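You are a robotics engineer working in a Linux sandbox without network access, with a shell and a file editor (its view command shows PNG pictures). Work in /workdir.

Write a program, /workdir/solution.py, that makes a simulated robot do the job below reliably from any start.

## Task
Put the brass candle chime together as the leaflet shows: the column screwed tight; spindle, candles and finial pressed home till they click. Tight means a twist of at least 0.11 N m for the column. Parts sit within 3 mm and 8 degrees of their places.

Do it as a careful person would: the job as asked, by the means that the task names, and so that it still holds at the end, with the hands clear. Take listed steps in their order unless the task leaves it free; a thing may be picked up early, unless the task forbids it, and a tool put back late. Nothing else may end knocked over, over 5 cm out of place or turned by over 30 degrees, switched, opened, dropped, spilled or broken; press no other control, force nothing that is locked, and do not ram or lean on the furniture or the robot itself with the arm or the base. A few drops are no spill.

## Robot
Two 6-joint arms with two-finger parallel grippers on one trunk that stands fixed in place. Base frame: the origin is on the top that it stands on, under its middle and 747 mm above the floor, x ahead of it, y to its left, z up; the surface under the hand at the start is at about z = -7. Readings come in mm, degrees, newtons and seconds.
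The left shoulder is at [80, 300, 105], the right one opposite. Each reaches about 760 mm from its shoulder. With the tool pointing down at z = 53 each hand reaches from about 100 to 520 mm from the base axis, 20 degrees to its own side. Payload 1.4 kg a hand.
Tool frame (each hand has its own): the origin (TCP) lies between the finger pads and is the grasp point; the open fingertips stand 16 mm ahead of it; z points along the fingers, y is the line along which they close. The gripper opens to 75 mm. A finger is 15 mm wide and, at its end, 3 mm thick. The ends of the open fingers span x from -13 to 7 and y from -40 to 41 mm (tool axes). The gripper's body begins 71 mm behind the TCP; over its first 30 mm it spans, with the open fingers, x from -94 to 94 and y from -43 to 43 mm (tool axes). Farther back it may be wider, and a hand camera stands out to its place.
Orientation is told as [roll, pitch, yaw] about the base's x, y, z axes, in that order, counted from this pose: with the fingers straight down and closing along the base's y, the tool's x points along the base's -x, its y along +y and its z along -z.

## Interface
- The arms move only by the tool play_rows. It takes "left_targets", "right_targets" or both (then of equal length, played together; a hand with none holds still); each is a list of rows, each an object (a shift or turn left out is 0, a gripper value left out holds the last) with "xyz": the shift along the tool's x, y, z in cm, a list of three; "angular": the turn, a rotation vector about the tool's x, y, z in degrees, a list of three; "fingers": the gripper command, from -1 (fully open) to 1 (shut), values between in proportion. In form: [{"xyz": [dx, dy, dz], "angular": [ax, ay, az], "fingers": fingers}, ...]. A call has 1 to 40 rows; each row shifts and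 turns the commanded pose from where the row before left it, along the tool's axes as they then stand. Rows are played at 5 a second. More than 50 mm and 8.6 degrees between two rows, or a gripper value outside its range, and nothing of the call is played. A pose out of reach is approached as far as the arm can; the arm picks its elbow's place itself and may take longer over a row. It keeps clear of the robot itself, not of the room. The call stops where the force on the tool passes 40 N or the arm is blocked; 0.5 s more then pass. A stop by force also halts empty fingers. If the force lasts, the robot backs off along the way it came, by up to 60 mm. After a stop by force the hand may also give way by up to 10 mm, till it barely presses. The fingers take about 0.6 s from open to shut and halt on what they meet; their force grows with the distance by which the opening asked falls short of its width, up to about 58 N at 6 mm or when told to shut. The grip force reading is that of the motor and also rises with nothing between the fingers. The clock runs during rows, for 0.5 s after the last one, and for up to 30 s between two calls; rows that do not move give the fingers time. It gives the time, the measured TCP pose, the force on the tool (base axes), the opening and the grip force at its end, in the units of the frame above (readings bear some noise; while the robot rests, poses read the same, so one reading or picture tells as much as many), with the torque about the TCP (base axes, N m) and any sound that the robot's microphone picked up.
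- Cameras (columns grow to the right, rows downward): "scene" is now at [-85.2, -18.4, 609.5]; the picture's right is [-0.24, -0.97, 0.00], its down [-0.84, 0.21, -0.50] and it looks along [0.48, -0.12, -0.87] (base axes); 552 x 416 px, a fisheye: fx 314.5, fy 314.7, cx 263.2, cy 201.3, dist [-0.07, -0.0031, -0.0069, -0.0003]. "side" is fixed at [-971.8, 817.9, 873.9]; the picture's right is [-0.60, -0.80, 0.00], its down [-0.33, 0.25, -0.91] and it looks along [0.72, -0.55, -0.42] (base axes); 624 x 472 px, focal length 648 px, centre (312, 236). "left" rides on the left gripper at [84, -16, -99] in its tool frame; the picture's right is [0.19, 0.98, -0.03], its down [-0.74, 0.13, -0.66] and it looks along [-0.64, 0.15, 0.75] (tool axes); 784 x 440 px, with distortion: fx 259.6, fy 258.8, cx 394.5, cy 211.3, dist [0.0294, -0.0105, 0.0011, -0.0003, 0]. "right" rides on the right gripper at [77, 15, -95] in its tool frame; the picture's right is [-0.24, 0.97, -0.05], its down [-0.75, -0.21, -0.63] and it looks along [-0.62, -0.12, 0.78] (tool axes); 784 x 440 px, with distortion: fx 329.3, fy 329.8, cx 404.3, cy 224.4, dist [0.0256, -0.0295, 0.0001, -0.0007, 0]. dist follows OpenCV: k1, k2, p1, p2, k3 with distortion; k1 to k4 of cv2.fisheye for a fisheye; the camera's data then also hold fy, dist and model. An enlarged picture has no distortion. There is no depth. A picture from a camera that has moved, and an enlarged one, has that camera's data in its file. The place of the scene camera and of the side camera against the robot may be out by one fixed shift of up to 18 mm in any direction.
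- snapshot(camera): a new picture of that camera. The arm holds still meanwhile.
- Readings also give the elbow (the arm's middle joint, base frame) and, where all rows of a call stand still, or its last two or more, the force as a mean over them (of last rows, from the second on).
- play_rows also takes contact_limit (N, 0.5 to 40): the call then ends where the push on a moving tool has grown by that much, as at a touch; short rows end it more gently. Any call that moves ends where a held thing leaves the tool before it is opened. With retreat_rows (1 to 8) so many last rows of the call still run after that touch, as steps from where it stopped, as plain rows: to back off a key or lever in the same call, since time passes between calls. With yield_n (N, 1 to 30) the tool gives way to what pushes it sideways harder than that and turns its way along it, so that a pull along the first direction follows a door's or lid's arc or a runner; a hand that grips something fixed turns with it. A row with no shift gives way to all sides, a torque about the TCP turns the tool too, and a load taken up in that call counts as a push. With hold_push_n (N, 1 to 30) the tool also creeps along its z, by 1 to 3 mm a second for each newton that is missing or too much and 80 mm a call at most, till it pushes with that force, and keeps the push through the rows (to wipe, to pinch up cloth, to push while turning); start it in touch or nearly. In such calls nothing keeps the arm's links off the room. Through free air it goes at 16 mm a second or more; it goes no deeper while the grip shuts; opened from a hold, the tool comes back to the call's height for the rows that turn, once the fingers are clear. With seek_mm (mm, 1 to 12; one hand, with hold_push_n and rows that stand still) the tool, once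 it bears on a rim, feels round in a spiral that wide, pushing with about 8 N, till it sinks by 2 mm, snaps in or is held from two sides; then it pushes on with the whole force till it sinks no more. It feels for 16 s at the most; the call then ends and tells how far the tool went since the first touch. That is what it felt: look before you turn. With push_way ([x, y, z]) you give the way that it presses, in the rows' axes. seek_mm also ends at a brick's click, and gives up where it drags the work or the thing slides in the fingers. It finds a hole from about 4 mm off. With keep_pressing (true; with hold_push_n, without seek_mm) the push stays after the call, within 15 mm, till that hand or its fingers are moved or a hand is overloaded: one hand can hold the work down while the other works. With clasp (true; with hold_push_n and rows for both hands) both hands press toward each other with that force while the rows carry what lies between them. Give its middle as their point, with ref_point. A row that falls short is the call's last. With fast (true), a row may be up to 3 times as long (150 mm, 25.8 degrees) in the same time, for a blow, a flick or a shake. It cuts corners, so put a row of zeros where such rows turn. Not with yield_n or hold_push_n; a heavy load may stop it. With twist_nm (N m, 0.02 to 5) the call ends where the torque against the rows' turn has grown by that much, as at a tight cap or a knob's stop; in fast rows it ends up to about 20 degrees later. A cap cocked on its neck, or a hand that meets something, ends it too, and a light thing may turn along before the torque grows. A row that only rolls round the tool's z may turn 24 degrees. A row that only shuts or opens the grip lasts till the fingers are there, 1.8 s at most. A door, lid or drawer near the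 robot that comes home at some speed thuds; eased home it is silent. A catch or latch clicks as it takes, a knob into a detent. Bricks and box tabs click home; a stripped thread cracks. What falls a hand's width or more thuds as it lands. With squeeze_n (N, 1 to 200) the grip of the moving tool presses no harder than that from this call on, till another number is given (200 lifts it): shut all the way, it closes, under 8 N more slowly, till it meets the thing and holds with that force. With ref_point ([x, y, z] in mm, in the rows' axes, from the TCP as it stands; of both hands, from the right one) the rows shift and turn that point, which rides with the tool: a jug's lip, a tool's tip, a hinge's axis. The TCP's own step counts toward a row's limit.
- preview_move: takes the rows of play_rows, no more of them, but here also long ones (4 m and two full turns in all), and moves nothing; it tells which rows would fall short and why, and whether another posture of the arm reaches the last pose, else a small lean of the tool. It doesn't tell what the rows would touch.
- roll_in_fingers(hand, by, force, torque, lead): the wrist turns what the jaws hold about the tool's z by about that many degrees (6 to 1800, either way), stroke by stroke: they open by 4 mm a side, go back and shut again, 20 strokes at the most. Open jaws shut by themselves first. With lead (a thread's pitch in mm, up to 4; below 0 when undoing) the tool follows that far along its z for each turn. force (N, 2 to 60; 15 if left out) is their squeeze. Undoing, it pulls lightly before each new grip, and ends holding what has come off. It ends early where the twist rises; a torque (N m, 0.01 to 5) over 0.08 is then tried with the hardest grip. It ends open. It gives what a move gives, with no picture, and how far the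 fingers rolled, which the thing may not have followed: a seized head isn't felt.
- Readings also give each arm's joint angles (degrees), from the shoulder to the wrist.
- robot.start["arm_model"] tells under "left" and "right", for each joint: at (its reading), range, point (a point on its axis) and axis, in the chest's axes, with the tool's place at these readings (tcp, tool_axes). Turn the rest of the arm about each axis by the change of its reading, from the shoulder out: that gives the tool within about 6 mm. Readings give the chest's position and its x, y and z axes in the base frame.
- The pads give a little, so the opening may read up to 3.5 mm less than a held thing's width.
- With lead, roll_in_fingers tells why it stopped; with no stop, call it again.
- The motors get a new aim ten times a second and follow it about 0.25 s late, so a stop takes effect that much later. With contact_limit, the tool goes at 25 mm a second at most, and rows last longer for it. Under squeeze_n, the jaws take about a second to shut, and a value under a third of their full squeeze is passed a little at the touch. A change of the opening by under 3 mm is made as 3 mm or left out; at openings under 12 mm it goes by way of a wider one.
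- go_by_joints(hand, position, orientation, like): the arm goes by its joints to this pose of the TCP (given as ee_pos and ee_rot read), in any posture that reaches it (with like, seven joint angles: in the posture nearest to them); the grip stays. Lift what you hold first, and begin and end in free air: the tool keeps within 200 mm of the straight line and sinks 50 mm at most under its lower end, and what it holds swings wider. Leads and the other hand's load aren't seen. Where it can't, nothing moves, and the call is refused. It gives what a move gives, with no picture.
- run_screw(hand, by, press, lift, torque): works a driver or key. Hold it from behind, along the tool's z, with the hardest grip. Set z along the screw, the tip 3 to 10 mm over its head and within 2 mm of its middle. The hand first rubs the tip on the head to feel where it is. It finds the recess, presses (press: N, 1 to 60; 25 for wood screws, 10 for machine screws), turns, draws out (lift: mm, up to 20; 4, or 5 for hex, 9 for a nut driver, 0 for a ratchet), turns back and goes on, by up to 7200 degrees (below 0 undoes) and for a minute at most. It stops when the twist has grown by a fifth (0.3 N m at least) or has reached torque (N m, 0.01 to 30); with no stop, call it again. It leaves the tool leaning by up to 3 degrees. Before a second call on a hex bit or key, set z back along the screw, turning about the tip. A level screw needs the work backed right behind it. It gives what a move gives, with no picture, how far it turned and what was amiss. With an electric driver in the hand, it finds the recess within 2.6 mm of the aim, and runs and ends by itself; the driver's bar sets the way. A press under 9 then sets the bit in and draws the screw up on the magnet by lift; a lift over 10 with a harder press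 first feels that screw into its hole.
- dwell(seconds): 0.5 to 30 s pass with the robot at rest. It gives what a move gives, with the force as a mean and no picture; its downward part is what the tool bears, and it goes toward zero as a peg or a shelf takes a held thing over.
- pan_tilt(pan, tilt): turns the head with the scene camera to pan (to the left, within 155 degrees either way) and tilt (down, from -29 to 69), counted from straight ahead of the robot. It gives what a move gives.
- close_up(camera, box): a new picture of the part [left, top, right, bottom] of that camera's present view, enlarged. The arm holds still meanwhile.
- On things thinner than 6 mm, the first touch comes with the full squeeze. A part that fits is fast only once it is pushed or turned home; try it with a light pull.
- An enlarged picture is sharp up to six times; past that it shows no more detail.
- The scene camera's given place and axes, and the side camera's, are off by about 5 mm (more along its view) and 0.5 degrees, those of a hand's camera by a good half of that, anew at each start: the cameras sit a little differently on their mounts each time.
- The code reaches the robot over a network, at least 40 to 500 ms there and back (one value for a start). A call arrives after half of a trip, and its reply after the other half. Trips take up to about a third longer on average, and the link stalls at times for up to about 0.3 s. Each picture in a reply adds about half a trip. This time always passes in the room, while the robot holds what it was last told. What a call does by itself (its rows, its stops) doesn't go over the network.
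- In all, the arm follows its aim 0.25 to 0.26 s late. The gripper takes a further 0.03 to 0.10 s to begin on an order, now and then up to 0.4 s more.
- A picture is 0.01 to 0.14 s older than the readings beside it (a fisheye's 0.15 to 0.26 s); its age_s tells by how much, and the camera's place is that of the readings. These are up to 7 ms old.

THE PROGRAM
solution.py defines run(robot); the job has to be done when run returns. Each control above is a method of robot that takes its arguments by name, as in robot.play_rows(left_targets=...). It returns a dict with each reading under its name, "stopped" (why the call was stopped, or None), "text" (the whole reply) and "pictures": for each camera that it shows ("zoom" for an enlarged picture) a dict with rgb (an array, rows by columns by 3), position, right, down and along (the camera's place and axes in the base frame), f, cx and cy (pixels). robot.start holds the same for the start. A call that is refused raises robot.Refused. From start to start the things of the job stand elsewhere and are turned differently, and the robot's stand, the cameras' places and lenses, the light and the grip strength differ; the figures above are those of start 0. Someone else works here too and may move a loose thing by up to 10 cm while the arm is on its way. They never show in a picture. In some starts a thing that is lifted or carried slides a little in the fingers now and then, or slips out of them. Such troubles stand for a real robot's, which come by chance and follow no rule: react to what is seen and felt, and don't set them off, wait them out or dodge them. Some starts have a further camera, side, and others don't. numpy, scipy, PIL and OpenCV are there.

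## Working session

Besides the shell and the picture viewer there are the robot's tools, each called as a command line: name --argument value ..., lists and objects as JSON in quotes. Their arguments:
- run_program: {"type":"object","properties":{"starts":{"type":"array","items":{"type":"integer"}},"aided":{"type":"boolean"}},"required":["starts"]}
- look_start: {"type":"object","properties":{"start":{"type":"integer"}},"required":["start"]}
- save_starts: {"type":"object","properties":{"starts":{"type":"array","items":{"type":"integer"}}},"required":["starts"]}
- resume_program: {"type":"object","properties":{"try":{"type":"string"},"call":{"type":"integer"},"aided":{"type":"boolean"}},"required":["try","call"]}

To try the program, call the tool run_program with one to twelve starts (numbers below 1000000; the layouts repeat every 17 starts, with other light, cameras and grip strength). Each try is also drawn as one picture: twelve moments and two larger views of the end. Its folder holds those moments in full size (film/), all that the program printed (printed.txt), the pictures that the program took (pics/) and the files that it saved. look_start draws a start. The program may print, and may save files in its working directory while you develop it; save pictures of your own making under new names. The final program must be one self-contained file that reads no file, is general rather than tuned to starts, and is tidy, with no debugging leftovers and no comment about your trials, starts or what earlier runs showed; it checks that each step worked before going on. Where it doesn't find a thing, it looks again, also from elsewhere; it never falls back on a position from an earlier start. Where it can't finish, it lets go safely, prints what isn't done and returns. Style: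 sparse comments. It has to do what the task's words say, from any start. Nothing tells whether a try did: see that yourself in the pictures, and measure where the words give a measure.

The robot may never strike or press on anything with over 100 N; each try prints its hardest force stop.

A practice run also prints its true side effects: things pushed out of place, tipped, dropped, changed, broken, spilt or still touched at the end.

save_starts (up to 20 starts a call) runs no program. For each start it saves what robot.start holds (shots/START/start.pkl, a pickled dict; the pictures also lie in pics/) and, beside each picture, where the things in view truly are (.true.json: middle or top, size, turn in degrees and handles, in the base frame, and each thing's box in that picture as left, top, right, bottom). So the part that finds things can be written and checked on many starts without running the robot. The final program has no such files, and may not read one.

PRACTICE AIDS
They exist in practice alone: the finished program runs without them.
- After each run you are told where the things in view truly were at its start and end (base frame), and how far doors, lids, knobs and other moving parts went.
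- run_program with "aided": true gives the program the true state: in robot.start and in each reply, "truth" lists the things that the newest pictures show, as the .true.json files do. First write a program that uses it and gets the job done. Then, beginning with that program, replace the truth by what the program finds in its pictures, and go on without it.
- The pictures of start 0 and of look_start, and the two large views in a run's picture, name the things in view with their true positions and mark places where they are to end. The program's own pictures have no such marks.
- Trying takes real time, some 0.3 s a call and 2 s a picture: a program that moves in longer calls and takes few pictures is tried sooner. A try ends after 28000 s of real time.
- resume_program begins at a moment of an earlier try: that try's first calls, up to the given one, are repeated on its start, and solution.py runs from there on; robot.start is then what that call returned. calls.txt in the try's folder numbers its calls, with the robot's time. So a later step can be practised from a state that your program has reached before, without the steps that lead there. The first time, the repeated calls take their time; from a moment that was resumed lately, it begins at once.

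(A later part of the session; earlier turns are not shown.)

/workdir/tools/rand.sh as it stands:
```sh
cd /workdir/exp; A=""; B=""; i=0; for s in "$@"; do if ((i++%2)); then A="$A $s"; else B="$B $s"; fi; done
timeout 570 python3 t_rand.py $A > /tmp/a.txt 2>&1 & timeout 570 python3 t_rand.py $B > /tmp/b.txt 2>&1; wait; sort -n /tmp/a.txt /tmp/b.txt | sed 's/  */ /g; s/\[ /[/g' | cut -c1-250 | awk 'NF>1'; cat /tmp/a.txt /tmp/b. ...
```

```bash
cd /workdir && cat src/f_arm.py src/g_space.py; sleep 100; cat /tmp/plans_out.txt
```

```text
from e_belief import *  # DEV
import dev  # DEV


# ---------------------------------------------------------------- the arms

HOME = np.array([0, -20, 0, 72, 0, 0.0])
LEVERS = np.array([7, 6.5, 5.5, 4, 3, 2.4])     # mm that the hand's parts go for a degree of each joint


class Setback(Exception):
    """A step went wrong and may be tried again."""


def travel(a, b):
    return norm((b - a) * LEVERS, axis=-1)


def paced(way, stride=42):
    """Postures along a route, one for each row, easing in and out."""
    marks = np.r_[0, np.cumsum([max(travel(a, b), 5.2 * abs(b - a).max()) + 1e-6 for a, b in zip(way, way[1:])])]
    count = int(marks[-1] / stride) + 4
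    speed = np.minimum(np.minimum(np.arange(count), np.arange(count)[::-1]) + 0.6, 3.2)
    places = np.cumsum(speed) / speed.sum() * marks[-1]
    return np.column_stack([np.interp(places, marks, joint) for joint in np.transpose(way)])


def chain(root, q):
    """The frames of the six links and of the tool, for one posture or many."""
    frames, q = [root], np.asarray(q)
    for k, (shift, axis) in enumerate(JOINTS):
        step = spin(axis, q[..., k])
        step[..., :3, 3] = shift
        frames.append(frames[-1] @ step)
    return frames[1:] + [frames[-1] @ FLANGE]


def posture(root, T):
    """The elbow-up joint angles for one tool pose or many; NaN where out of reach."""
    W = inv(root) @ T @ inv(FLANGE)
    swivel = np.arctan2(W[..., 1, 3], W[..., 0, 3])
    W = spin(2, -swivel / RAD) @ W
    pitch = np.arctan2(-W[..., 0, 0], -W[..., 2, 0]) + math.pi / 2
    side, roll = np.arcsin(np.clip(W[..., 1, 0], -1, 1)), np.arctan2(-W[..., 1, 2], W[..., 1, 1])
    upper, fore, wrist = JOINTS[2][0][2], norm(JOINTS[3][0]), JOINTS[4][0][0]
    out, up = W[..., 0, 3] - JOINTS[1][0][0] - wrist * np.cos(pitch), W[..., 2, 3] + wrist * np.sin(pitch)
    cos = (out ** 2 + up ** 2 - upper ** 2 - fore ** 2) / (2 * upper * fore)
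    bend = np.arccos(np.where(abs(cos) < 1, cos, np.nan))
    shoulder = np.arctan2(out, up) - np.arctan2(fore * np.sin(bend), upper + fore * cos)
    elbow = bend - math.atan2(JOINTS[3][0][0], JOINTS[3][0][2])
    return np.stack([swivel, shoulder, elbow, pitch - shoulder - elbow, side, roll], -1) / RAD


def joint_twists(frames):
    """The twist that one radian of each joint gives, as columns."""
    axes = np.array([T[:3, axis] for T, (_, axis) in zip(frames, JOINTS)])
    return np.hstack([np.cross([T[:3, 3] for T in frames[:6]], axes), axes]).T


def gravity_torques(q):
    frames = chain(np.eye(4), q)
    weights = -9.81 * MASSES[:, None] * UP
    loads = np.hstack([weights, np.cross([apply(T, c) for T, c in zip(frames, MASS_CENTRES)], weights)])
    return (np.cumsum(loads[::-1], axis=0)[::-1] * joint_twists(frames).T).sum(1) / 1000


def torques_from(q, lift, point):
    """The joint torques from an upward force at a point of the tool frame."""
    frames = chain(np.eye(4), q)
    point = frames[-1][..., :3, :] @ (*point, 1)
    levers = [np.cross(T[..., :3, axis], point - T[..., :3, 3])[..., 2] for T, (_, axis) in zip(frames, JOINTS)]
    return lift * np.stack(levers, -1) / 1000


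class Arm:
    """One arm: its readings, the errors that lie between them and its true pose, and its moves."""
    USED = [0, 1, 3, 4, 5, 6]
    PLAY = np.array([0.2, 0.2, 0.25, 0.3, 0.25, 0.2])
    SHIVER = np.linspace(1, 0, 11) * (-1) ** np.arange(11)
    LASH = np.array([0, 0.25, 0.1, 0.1, 0.08, 0])

    def __init__(self, link, belief, side):
        self.link, self.belief, self.side = link, belief, side
        start, model = link.reading, link.reading['arm_model'][side]
        self.inward = 1 if side == 'right' else -1
        signs, zeros = np.array([self.inward, 1, 1, 1, -self.inward, self.inward]), np.array([0, 0, 90, 0, 90, 0])
        self.low, self.high = np.sort((np.array(model['range'])[self.USED].T - zeros) * signs, axis=0)
        self.low[2] = max(self.low[2], -62)
        chest = np.round(start['chest position'])
        self.mount = pose(p=chest + [*model['point'][0][:2], model['point'][1][2]])
        self.root = Estimate(belief, self.mount @ spin(1, -1.1), spread((15, 8, 6), (0.3, 0.5, 1)))
        self.bias = Estimate(belief, np.zeros(6), [0.1, 0.5, 0.4, 3.5, 3, 3])
        self.flex = Estimate(belief, np.array([0, 0.03, 0.05, 0.28, 0.45, 0.28]), [0.01, 0.01, 0.01, 0.05, 0.1, 0.1])
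        self.play = Estimate(belief, np.zeros(6), self.PLAY)
        self.q, self.held, self.band, self.cached, self.calibrated = None, None, None, None, False
        self.trim, self.failed, self.closed, self.adrift = np.zeros(6), [], False, False
        self.parked = HOME + (-80 * self.inward, 20, -12, 0, 0, 0)
        self.read()
        self.aim = self.reported
        picture = start['pictures'][side]
        eye = self.given_eye = inv(pose(frame(*model['tool_axes'][::-2]), chest + model['tcp'])) @ camera_pose(picture)
        self.camera = Camera(belief, side, picture, eye, spread(3, 0.4), self)
        behind = apply(eye, (0, 0, -16))
        self.palm = Shape(blocks=[PALM_BLOCK, apply(eye, box((-13, 13), (-13, 13), (-29, -3))),
                                  drum((-30, 0, -122), behind, 6)])
        self.links = [Shape(blocks=blocks) for blocks in LINK_BLOCKS]
        self.fingers = [Shape(blocks=[b * (1, way, 1) for b in FINGER_BLOCKS]) for way in (1, -1)]
        self.jaws = Body(belief, OPEN_JAWS)
        self.jaws.put(self.pose(), spread((0.7, 0.1, 0.7), 0.1), self)
        # The errors largely cancel in the position at which the hand starts.
        J = np.linalg.solve(twist_basis(np.eye(3), self.reported[:3, 3]), self.twist())
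        belief.observe(J[:3], offset(self.reported, self.pose())[:3], 2)

    def read(self):
        reading = self.link.reading
        turn = Rotation.from_euler('xyz', reading[self.side + '_ee_rot'], degrees=True).as_matrix()
        self.opening = reading[self.side + '_grip_width']
        self.force, self.moment = (np.array(reading[self.side + name]) for name in ('_contact_force', '_moment'))
        self.stands_at(pose(turn * (-1, 1, -1), reading[self.side + '_ee_pos']))

    def stands_at(self, reported):
        before, q = self.q, posture(self.mount, reported)
        self.q, self.reported, self.torques, self.cached = q, reported, gravity_torques(q) + self.burden(q), None
        if before is not None:
            self.shake(abs(q - before).max() / 50 + np.eye(6)[0] * min(abs(q - before)[0], 0.5))

    def shake(self, amount):
        """Lets the estimate of the play in the gears fade. Cramped postures are modelled less well."""
        keep, cramped = np.exp(-np.asarray(amount)), 1 - self.state()[3]
        self.play.value = self.play.value * keep
        self.play.loosen(self.PLAY * (1 + 5 * cramped) * np.sqrt(1 - keep ** 2), keep)

    def burden(self, q, push=0):
        """The joint torques from the load's weight, less the force with which it is pushed down."""
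        if not self.held:
            return np.zeros(6)
        return torques_from(q, push - self.held.kind.weight, apply(self.held.local(), self.held.shape.middle))

    def error(self, torques):
        return self.bias.value + self.flex.value * torques + self.LASH * np.tanh(torques / 0.03) + self.play.value

    def rerooted(self, q, root):
        """The posture that puts the tool where q would from that root, as far as a few degrees allow."""
        change = np.nan_to_num(self.solve(chain(root, q)[-1]) - q)
        share = 7.6 / np.maximum(abs(change).max(-1, keepdims=True), 7.6)
        return q + share * change, share

    def state(self):
        values = [e.value for e in (self.root, self.bias, self.flex, self.play)]
        if self.cached is None or any(a is not b for a, b in zip(values, self.cached[0])):
            q, share = self.rerooted(self.q, self.root.value)
            q = q + self.error(self.torques)
            frames = chain(self.mount, q)
            self.cached = values, q, frames, joint_twists(frames) * RAD, share
        return self.cached[1:]

    def angles(self):
        return self.state()[0]

    def frames(self):
        return self.state()[1]

    def pose(self):
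        return self.frames()[-1]

    def twist(self):
        joints = self.state()[2]
        return self.belief.twist((self.root, twist_basis(np.eye(3), self.root.value[:3, 3])),
                                 (self.bias, joints), (self.play, joints), (self.flex, joints * self.torques))

    def is_parked(self):
        return travel(self.angles(), self.parked) < 40

    def tool_at(self, q):
        return chain(self.mount, q)[-1]

    def solve(self, T):
        return posture(self.mount, T)

    def reading_for(self, q, torques):
        """What the joints read when the arm truly stands at q."""
        return self.rerooted(q - self.error(torques), self.mount @ inv(self.root.value) @ self.mount)[0]

    def slack(self, q):
        """Degrees left to the nearest joint limit, true or read; below 0 for what can't be reached."""
        read = self.reading_for(q, self.torques)
        left = np.minimum(np.minimum(q, read) - self.low, self.high - np.maximum(q, read))
        return np.nan_to_num(left.min(-1), nan=-99)

    def awkward(self, q):
        """A cost for postures that are cramped, stretched, near a limit or like one that failed."""
        wrist = norm(chain(self.mount, q)[4][..., :2, 3] - self.mount[:2, 3], axis=-1)
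        return (3 * ramp(wrist, 190, 60) + 2 * ramp(q[..., 2], -25, -62) + 2 * ramp(abs(q[..., 4]), 55, 90)
                + ramp(self.slack(q), 8, 1) + sum(6 * ramp(norm(q - bad, axis=-1), 30, 0) for bad in self.failed))

    def solids(self, frames=None, opening=None):
        frames = frames or self.frames()
        half = (self.opening if opening is None else opening) / 2
        fingers = [(shape, frames[-1] @ pose(p=way * half * Y)) for shape, way in zip(self.fingers, (1, -1))]
        return [*zip(self.links, frames), (self.palm, frames[-1]), *fingers]

    def command_for(self, q, push):
        """The pose to command so that the arm truly stands at q and pushes down with that force."""
        burden = self.burden(q, push)
        q = self.reading_for(q, gravity_torques(q) + burden) - burden / STIFFNESS
        return self.tool_at(np.clip(q, self.low + 0.3, self.high - 0.3))

    def commands_through(self, postures, push):
        """Commanded poses, a row apart, that lead the arm through these true postures."""
        aims = [self.aim]
        for q, force in zip(postures, np.ones(len(postures)) * push):
            gap = offset(goal := self.command_for(q, force), aims[-1])
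            pieces = int(max(norm(gap[:3]) / 48, norm(gap[3:]) / RAD / 8.3)) + 1
            aims += [nudged(aims[-1], gap * k / pieces) for k in range(1, pieces)] + [goal]
        return aims[1:]

    def play_rows(self, aims, **fingers):
        legs = list(itertools.pairwise([self.aim, *aims]))
        steps = [inv(a) @ b for a, b in legs]
        rows = [{'xyz': (T[:3, 3] / 10).tolist(), 'angular': (rotvec(T[:3, :3]) / RAD).tolist()} for T in steps]
        reply = self.link.call('play_rows', **{self.side + '_targets': [fingers] * bool(fingers) + rows})
        self.aim = aims[-1]
        if reply['stopped']:
            self.aim, self.adrift = self.reported, True
            raise Setback(f'the {self.side} arm {reply["stopped"]}')
        if 'out of reach' in reply['text']:
            way = np.vstack([line(a, b, 3) for a, b in legs])
            self.aim, self.adrift = min(way, key=lambda T: norm(offset(T, self.reported) / spread(3, 1))), True
            raise Setback(f'the {self.side} arm fell short')

    def anchor(self):
        """Rows count from the commanded pose, so after a stop that pose is set anew."""
        if self.adrift:
            T = self.reported
            turn = Rotation.from_matrix(T[:3, :3] * (-1, 1, -1)).as_euler('xyz', degrees=True)
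            with suppress(Setback):
                self.adrift = bool(self.link.call(
                    'go_by_joints', hand=self.side, position=T[:3, 3].tolist(), orientation=turn.tolist(),
                    like=self.link.reading[self.side + '_joint angles'])['stopped'])
                self.aim = self.reported if self.adrift else T

    def take_route(self, way):
        self.anchor()
        self.follow([*paced(way), way[-1]])
        self.anchor()
        self.trim = np.zeros(6)

    def follow(self, postures, push=0):
        if np.isnan(postures).any():
            raise Setback(f'the {self.side} arm cannot reach there')
        aims = self.commands_through(postures, push)
        for k in range(0, len(aims), 40):
            self.play_rows(aims[k:k + 40])

    def glide(self, T, step=10):
        """Leads the tool straight to T."""
        self.follow(self.solve(np.array([*line(self.pose(), T, step), T])) + self.trim)

    def ease(self, T, within):
        """Glides to T, and on by as much as friction holds the tool back."""
        for _ in range(3):
            self.glide(T, 6)
            if norm(offset(self.pose(), T)[:3]) < within:
                break
            self.trim = np.clip(self.trim + 0.8 * (self.solve(T) - self.angles()), -3, 3)

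    def settle(self, T, within, tries=5):
        """Brings the tool to T; a fading shiver frees the joints from their friction."""
        goal = self.solve(T)
        for gain in [1, 0.7, 0.5, 0.4, 0.3, 0.3, 0.3][:tries]:
            way = self.solve(line(self.pose(), T, 10))
            self.follow(np.vstack([way, goal + np.outer(self.SHIVER, (1, 1, -1, 1, 1, 1))]) + self.trim)
            self.trim = np.clip(self.trim + gain * (goal - self.angles()), -4, 4)
            dev.log('   settle', offset(self.pose(), T)[:3], self.trim)  # DEV
            if norm(offset(self.pose(), T)[:3] * (1, 1, 0.4)) < within:
                break

    def open_to(self, opening):
        self.anchor()
        self.closed = not opening
        self.play_rows([self.aim], fingers=float(np.clip(1 - 2 * opening / FULL_OPENING, -1, 1)))


class Link:
    """Passes calls on to the robot and keeps its newest readings."""

    def __init__(self, robot):
        self.robot, self.reading, self.arms, self.clicks = robot, robot.start, [], 0

    def call(self, name, **arguments):
        try:
            reply = getattr(self.robot, name)(**arguments)
        except self.robot.Refused as refusal:
            raise Setback(f'{name} was refused: {refusal}') from None
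        self.clicks += any(sound in str(reply.get('heard')) for sound in ('snap', 'click'))
        if 'left_ee_pos' in reply:
            self.reading = reply
            for arm in self.arms:
                arm.read()
        return reply

    def enlarge(self, camera, corners):
        picture = self.call('close_up', camera=camera.name, box=[float(c) for c in corners])['pictures']['zoom']
        if camera.carrier:
            camera.carrier.stands_at(camera_pose(picture) @ inv(camera.carrier.given_eye))
        return View(camera, picture['rgb'], picture['f'], (picture['cx'] - 0.5, picture['cy'] - 0.5))

    def view(self, camera, points, margin):
        """A picture of these points and margin mm around them; None if they are out of the camera's sight."""
        local = apply(inv(camera.pose()), points)
        local = local[camera.lens.shows(local)]
        if len(local) < 0.2 * len(points):
            return None
        uv = camera.lens.pixels(np.vstack([local + margin * d for d in (X, -X, Y, -Y)]))
        middle, half = (uv.max(0) + uv.min(0)) / 2, np.maximum(np.ptp(uv, axis=0) / 2, camera.lens.size / 16)
        return self.enlarge(camera, np.clip([middle - half, middle + half], 0, camera.lens.size - 1).ravel())
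from f_arm import *  # DEV


# ---------------------------------------------------------------- keeping clear

FAR, TIGHT, NIMBLE = 30, 5, 3


class Space:
    """What one arm has to keep clear of. It may touch the target with its fingers, and mates with its load."""

    def __init__(self, cell, arm, target=None, mates=(), alone=False, beside=()):
        self.cell, self.arm, self.opening = cell, arm, arm.opening
        self.load = arm.held and apply(arm.held.local(), arm.held.shape.skin)
        self.target = target and target.skin()
        other = cell.other(arm)
        postures = [other.parked if alone else other.angles(), *beside]
        solids = [solid for q in postures for solid in other.solids(chain(other.mount, q))]
        clouds = [(apply(T, shape.skin), 22, None) for shape, T in solids]
        clouds += [(FIXED.skin, 4, None), (cell.clutter, 0, None)]
        clouds += [(b.skin(), 8 * (b.kind is LEAFLET), b) for b in cell.bodies
                   if b.known and b not in (target, arm.held)]
        self.points = np.vstack([c[0] for c in clouds])
        self.margins = np.concatenate([np.full(len(c[0]), c[1]) for c in clouds])
        self.foreign = np.concatenate([np.full(len(c[0]), c[2] not in mates) for c in clouds])
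        self.columns = np.ascontiguousarray(self.points.T)

    @cached_property
    def tree(self):
        return cKDTree(self.points[self.foreign])

    def load_clearance(self, points):
        distance, index = self.tree.query(points, distance_upper_bound=2 * FAR)
        near = np.isfinite(distance)
        return (distance[near] - self.margins[self.foreign][index[near]]).min(initial=FAR)

    def clearance(self, q, nimble=1):
        """The least room round the arm in mm, up to FAR; that round fingers and load counts nimble times."""
        if self.arm.slack(q) < 0.5:
            return -FAR
        frames = chain(self.arm.mount, q)
        solids = self.arm.solids(frames, self.opening)
        corners = [apply(T, shape.corners) for shape, T in solids]
        rooms = np.full(len(solids) + 1, float(FAR))
        for k, ((shape, T), points) in list(enumerate(zip(solids, corners)))[1:]:
            low, high = points.min(0)[:, None] - FAR, points.max(0)[:, None] + FAR
            near = ((self.columns > low) & (self.columns < high)).all(0)
            if near.any():
                rooms[k] = (shape.distance(apply(inv(T), self.points[near])) - self.margins[near]).min()
            if low[2] < FAR:
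                rooms[k] = min(rooms[k], (points[:, 2] - self.cell.floor(points)).min())
            if self.target is not None and k >= len(solids) - 3:
                rooms[k] = min(rooms[k], shape.distance(apply(inv(T), self.target)).min() + 2)
        hand = np.vstack([apply(T, shape.skin) for shape, T in solids[-3:]])
        as_read = self.arm.tool_at(self.arm.reading_for(q, self.arm.torques)) @ inv(frames[-1])
        rooms[0] = nimble * (GUARDED.distance(apply(as_read, hand)).min() - 3)
        if self.load is not None:
            load = apply(frames[-1], self.load)
            rooms[-1] = min(self.load_clearance(load), (load[:, 2] - self.cell.floor(load)).min() + 3 * (nimble - 1))
            corners.append(load[::4])
        rooms[-3:] *= nimble
        hand = np.vstack(corners[len(solids) - 3:])
        return min(FAR, *rooms, *(shape.distance(apply(inv(T), hand)).min() - 6 for shape, T in solids[:3]))

    def cheapest(self, paths, extra, bound=math.inf):
        """The cost and index of the best of these short paths of tool poses; no index if none is under the bound."""
        hand = np.vstack([apply(T, shape.corners) for shape, T in self.arm.solids([pose()], self.opening)[-3:]])
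        lowest = (paths[:, 0, 2, :3] @ hand.T).min(1) + paths[:, 0, 2, 3]
        numbers, best = np.flatnonzero((lowest > self.cell.table() + 1) & (extra < bound)), None
        q = self.arm.solve(paths[numbers])
        costs = np.where(self.arm.slack(q).min(1) > 2, self.arm.awkward(q).max(1) + extra[numbers], math.inf)
        for k in np.argsort(costs):
            cost = costs[k]
            for angles in q[k]:
                if cost < bound:
                    room = self.clearance(angles, NIMBLE)
                    cost = max(cost, costs[k] + 30 / room - 30 / FAR) if room > TIGHT else math.inf
            if cost < bound:
                bound, best = cost, numbers[k]
        return bound, best

    def above(self, q):
        """Postures with the tool higher up, leaning outward where it has to."""
        T = self.arm.tool_at(q)
        sideways = np.cross(heading(q[0]), UP)
        for rise, back in ((35, 0), (80, 0), (140, 0), (200, 30), (60, 60)):
            shift = rise * UP - back * heading(q[0])
            tries = self.arm.solve(np.array([nudged(T, np.r_[shift, sideways * a * RAD]) for a in range(0, 60, 8)]))
            yield from tries[self.arm.slack(tries) > 3][:1]

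    def route(self, start, goal):
        """Postures that lead from start to goal by clear, straight steps of the joints; None if there are none."""
        ends = [(q, min((room := self.clearance(q)) - 1.5, 0.7 * room)) for q in (start, goal)]
        berth = 14 + 4 * min(len(self.arm.failed), 3)

        def free(q):
            return self.clearance(q) > min(berth, *(room + 0.06 * max(travel(q, end) - 40, 0) for end, room in ends))

        def open_between(a, b):
            steps = np.linspace(a, b, int(travel(a, b) / 16) + 3)[1:-1]
            return all(map(free, steps[len(steps) // 2::4])) and all(map(free, steps))

        if self.clearance(goal) < 0:
            return None
        if open_between(start, goal):
            return [start, goal]
        seeds = [*self.above(start), *self.above(goal)]
        seeds += [HOME + q * (1, 0, 0, 0, keep, 1) for q in np.linspace(start, goal, 3) for keep in (0, 1)]
        nodes, checked = [start, goal, *filter(free, seeds)], {}
        for scatter in (8, 15, 25, 35):
            cost = travel(np.array(nodes)[:, None], np.array(nodes)) + 20
            for _ in range(60):
                for (i, j), passable in checked.items():
                    cost[i, j] = cost[j, i] = cost[i, j] * passable
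                came, way = dijkstra(cost, indices=1, return_predecessors=True)[1], [0]
                while came[way[-1]] >= 0:
                    way.append(came[way[-1]])
                if len(way) == 1:
                    break
                for i, j in map(sorted, zip(way, way[1:])):
                    if (i, j) not in checked:
                        checked[i, j] = open_between(nodes[i], nodes[j])
                    if not checked[i, j]:
                        break
                else:
                    return [nodes[i] for i in way]
            nodes += filter(free, [q + self.cell.rng.normal(0, scatter, 6) for q in seeds + 4 * [start, goal]])
        return None
                                            ~~~~~~~~^^^^^^^^^^
       ~~~~~^^^^^^^^
    for L in map(int,sys.argv[1:]): print(L,simulate(world(L)),flush=True)
    if dev.S['cost']>1e5:
  File "/workdir/exp/t_plan.py", line 35, in simulate
  File "/workdir/exp/t_plan.py", line 49, in <module>
0 fin r36(9)
KeyError: 'cost'
Traceback (most recent call last):
1 fin l-46(8)
2 fin r-54(9)
3 col r62s(14); car r0>stand[180  20] car r36(1); fin l-46(8)
4 fin r-100>LAY[ 296 -393] fin r-46(8)
5 col r-46(8); fin r54(10)
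6 col r-72>LAY[170 121] col r-46(3) 13s; fin r72(10)
7 col r-36(10); fin r62(10)
8 fin r-36(8)
9 col r-90>LAY[145 -40] col r-46(4) 18s; fin r62(10)
11 fin r90(16)
13 col l-62(8); fin r82(12)
15 fin r82(14)
```

```bash
cd /workdir && cat exp/t_plan.py exp/t_rand.py; cat /tmp/a.txt | tail -12
```

```text
import sys; sys.path[:0]=['/workdir/src','/workdir/tools']
from m_main import *; import m_main,rec,pickle,glob,time,json,re
dev.S['out']='/tmp'
RUNS={4:'034_start21',8:'034_start25',13:'034_start30',16:'034_start33',15:'036_start15'}
def truth(layout):
    T={}
    for f in sorted(glob.glob(f'/workdir/shots/{layout}/pics/*.true.json')):
        for t in json.load(open(f))['things']: T[(t['name'],tuple(t.get('centre',[0])))]=t
    return list(T.values())
def world(layout):
    """things as surveyed in a run of that layout, moved to their true middles"""
    run=RUNS.get(layout,'035_start%d'%layout)
    c=dev.resume(Cell,run,min(int(re.findall(r'ck(\d+)',f)[0]) for f in glob.glob(f'/workdir/runs/{run}/ck*.pkl')))
    T=truth(layout); T+=[t for t in dev.S['all'] if all(u['name']!=t['name'] for u in T)]; d=0
    for b in c.bodies[::-1]:
        if b.kind is LEAFLET: b.put(shifted(b.pose(),d*(layout in (2,14))),spread(1,1)); continue
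        t=min((t for t in T if t['name'].endswith(b.kind.name)),key=lambda t:norm(b.middle()-t['centre'])); T.remove(t); p=np.array(t['centre']); R=b.pose()[:3,:3]
        if b.kind is CANDLE: p=p+2.9*UP
        if b.kind.colour=='wood': p[2]=t['foot_top_z'][0]+b.shape.middle[2]
        if b.kind is SPINDLE: R=np.eye(3)
        if b.kind is CAROUSEL and layout==12:
            import t_ident; c2,L=t_ident.load(run); b2=c2.all(CAROUSEL)[0]; dev.S['echo']=False; c2.identify(b2,t_ident.view_of(c2,L,57),pose()); R=b2.pose()[:3,:3]
        if b.kind is PARTS_BOARD: d=(p-b.middle())*(1,1,0)
        b.put(pose(R,p)@pose(p=-b.shape.middle),spread(1,1)); b.found=True
    c.clutter=np.vstack([c.clutter]+[b.point(0)+HOLDER.skin for b in c.all(SPINDLE)+c.all(CANDLE)])
    return c
def fix(c,b,seat): b.put(c.base.pose()@seat.pose(),spread(.1,.1),c.base); b.seat=seat; b.secure=True; c.base.riders.append(b)
def simulate(c,show=7):
    out=[]
    while seats:=c.open_seats():
        t0=time.process_time(); s=''; cost=99
        for _ in range(4):
            b,g=next_pick(c)
            if not g: s+=b.kind.name[:3]+' NONE%s%s'%(b.middle().round(),b.axis().round(1)); break
            if dev.S['cost']>1e5:
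                s+='ANY%s%s%d '%(b.middle().round(),np.round(g.lift),g.deeper); b.put(g.arm.pose()@inv(g.hold),spread(1,1),g.arm); g.arm.held=b; goal=to_spot(c,b,[present_grasp(g.arm)])[2]; g.arm.held=None
                if goal is None: s+='NOPLACE'; break
                s+='>t%.0f '%angle(goal[:3,2],UP); b.put(goal,spread(1,1)); b.perched=False; continue
            s+='%s %s%d%s'%(b.kind.name[:3],g.arm.side[0],g.slant,'s'*(g.spare<16)); cost=dev.S.pop('cost',-1); g.cost=g.slant=0
            if b.kind is seats[0].kind and (k:=to_seat(c,b,b.pose(),seats,[g])[2]) is not None: s+='(%.0f)'%cost; fix(c,b,seats[k]); break
            goal=to_spot(c,b,[g])[2]
            s+='>%s%s '%('stand' if goal[2,2]>.9 else 'rock' if goal[2,2]>.7 else 'LAY',goal[:2,3].astype(int)); b.put(goal if goal[2,2]<.7 else pose(p=(*goal[:2,3],*c.floor(goal[None,:3,3]))),spread(1,1))
        else: s+='LOOP'
        if seats==c.open_seats(): cost=99; fix(c,c.loose(seats[0].kind)[0],seats[0])
        dt=time.process_time()-t0
        if cost>show or '>' in s and show<50: out.append(s+' %.0fs'%dt*int(dt>12))
    return '; '.join(out)
if __name__=='__main__':
  for L in map(int,sys.argv[1:]): print(L,simulate(world(L)),flush=True)
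from t_plan import *
def scatter(c,b,centre,r,rng,tilt):
    others=np.vstack([o.skin() for o in c.bodies if o is not b and o.kind.colour!='wood']+[FIXED.skin[FIXED.skin[:,2]<20],c.clutter]); tree=cKDTree(others[others[:,2]<c.table()+110][:,:2]); leaf=c.all(LEAFLET)[0]
    for _ in range(3000):
        p=centre+heading(rng.uniform(0,360))*r*rng.uniform(0,1)**.5
        rolls=[spin(2,rng.uniform(0,360))@spin(1,tilt)@spin(2,roll)@pose(p=-b.shape.middle) for roll in (0,b.kind.period/2)]
        T=max(rolls,key=lambda T:apply(T,b.shape.skin)[:,2].min()); T=shifted(T,p); s=apply(T,b.shape.skin); f=c.floor(s)
        if np.ptp(f)>0 or f[0]>c.table()+9 or tree.query(s[:,:2])[0].min()<12 or p[0]<70 or apply(inv(leaf.pose()),p)[0]>0 or norm(abs(p[:2])-SHOULDER)<90 or (p[0]<125 and 160<abs(p[1])<420): continue
        b.put(raised(T,f[0]-s[:,2].min()),spread(1,1)); return
def make(seed):
    rng=np.random.default_rng(seed); c=world(seed%17); B=c.boards[0].pose()
    if B[1,0]>0: B=B@spin(2,180)
    scatter(c,c.all(COLUMN)[0],apply(B,(-70,-50,0)),200,rng,89); scatter(c,c.all(FINIAL)[0],apply(B,(-80,-20,0)),190,rng,85)
    scatter(c,c.all(CAROUSEL)[0],apply(B,(30,-100,0)),170,rng,123*(rng.random()<.2))
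    for b in c.all(BELL): scatter(c,b,c.boards[1].middle(),260,rng,115*(rng.random()<.1))
    if rng.random()<.3: b=c.all(CANDLE)[0]; scatter(c,b,b.middle(),100,rng,90)
    if rng.random()<.15: b=c.all(SPINDLE)[0]; scatter(c,b,b.middle(),100,rng,93)
    return c
if __name__=='__main__':
  for s in map(int,sys.argv[1:]): print(s,simulate(make(s),18),flush=True)
2 fin r-54(9)
4 fin r-100>LAY[ 296 -393] fin r-46(8)
6 col r-72>LAY[170 121] col r-46(3) 13s; fin r72(10)
8 fin r-36(8)
Traceback (most recent call last):
  File "/workdir/exp/t_plan.py", line 49, in <module>
    for L in map(int,sys.argv[1:]): print(L,simulate(world(L)),flush=True)
                                            ~~~~~~~~^^^^^^^^^^
  File "/workdir/exp/t_plan.py", line 35, in simulate
    if dev.S['cost']>1e5:
       ~~~~~^^^^^^^^
KeyError: 'cost'
```

```bash
cd /workdir && sed -i "s/if dev.S\['cost'\]>1e5:/if dev.S.get('cost',0)>1e5 and dev.S.pop('cost'):/" exp/t_plan.py && cd exp && (python3 t_plan.py 10 12 > /tmp/a.txt 2>&1 & python3 t_plan.py 14 16 > /tmp/b.txt 2>&1; wait; cat /tmp/a.txt /tmp/b.txt); cd .. && bash tools/rand.sh $(seq 100 129)
```

```text
10 fin r-72>LAY[401  17] col r72(9) 13s; fin r-46(7)
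12 col r-72(12); car r-72>LAY[215  11] car r-36(3) 27s; fin r62(10)
14 fin r-46s>LAY[164  97] col r62(7); fin r-46(7)
16 fin r100(17)
102 col l100>LAY[271 48] col l54(6) 26s; bel l-72>rock[305 85] bel r-12(1)
105 fin l124>LAY[177 -55] fin r-46(8)
108 car l-100>LAY[172 113] car l54(3) 33s
110 col r-72>LAY[170 141] col r-46(3) 16s; car r100>LAY[194 91] car r46(2) 37s
111 fin r-46>LAY[176 -73] bel r12(1)
113 fan r12>stand[360 -480] ANY[416. -199. -2.][0. 0. 35.]7 >t93 spi r-46(9) 31s; car r-82>LAY[308 -274] car r36(1) 43s; fin l100(21)
117 fin l90(18)
118 bel l-90>LAY[164 -32] bel l-62>rock[361 332] bel l-24(2) 21s; car r100>LAY[430 319] car l72(5) 46s
119 can l-54>LAY[480 200] col r-62(9)
120 col r-90>LAY[145 -40] col r-46(4) 15s; can l-90>LAY[203 -68] can r-54(12)
124 bel l-100>LAY[163 -93] bel l-72(12)
126 can l-90>LAY[303 325] can r-46(12)
128 fin r-90>LAY[375 -489] fin r-46(7)
30
```

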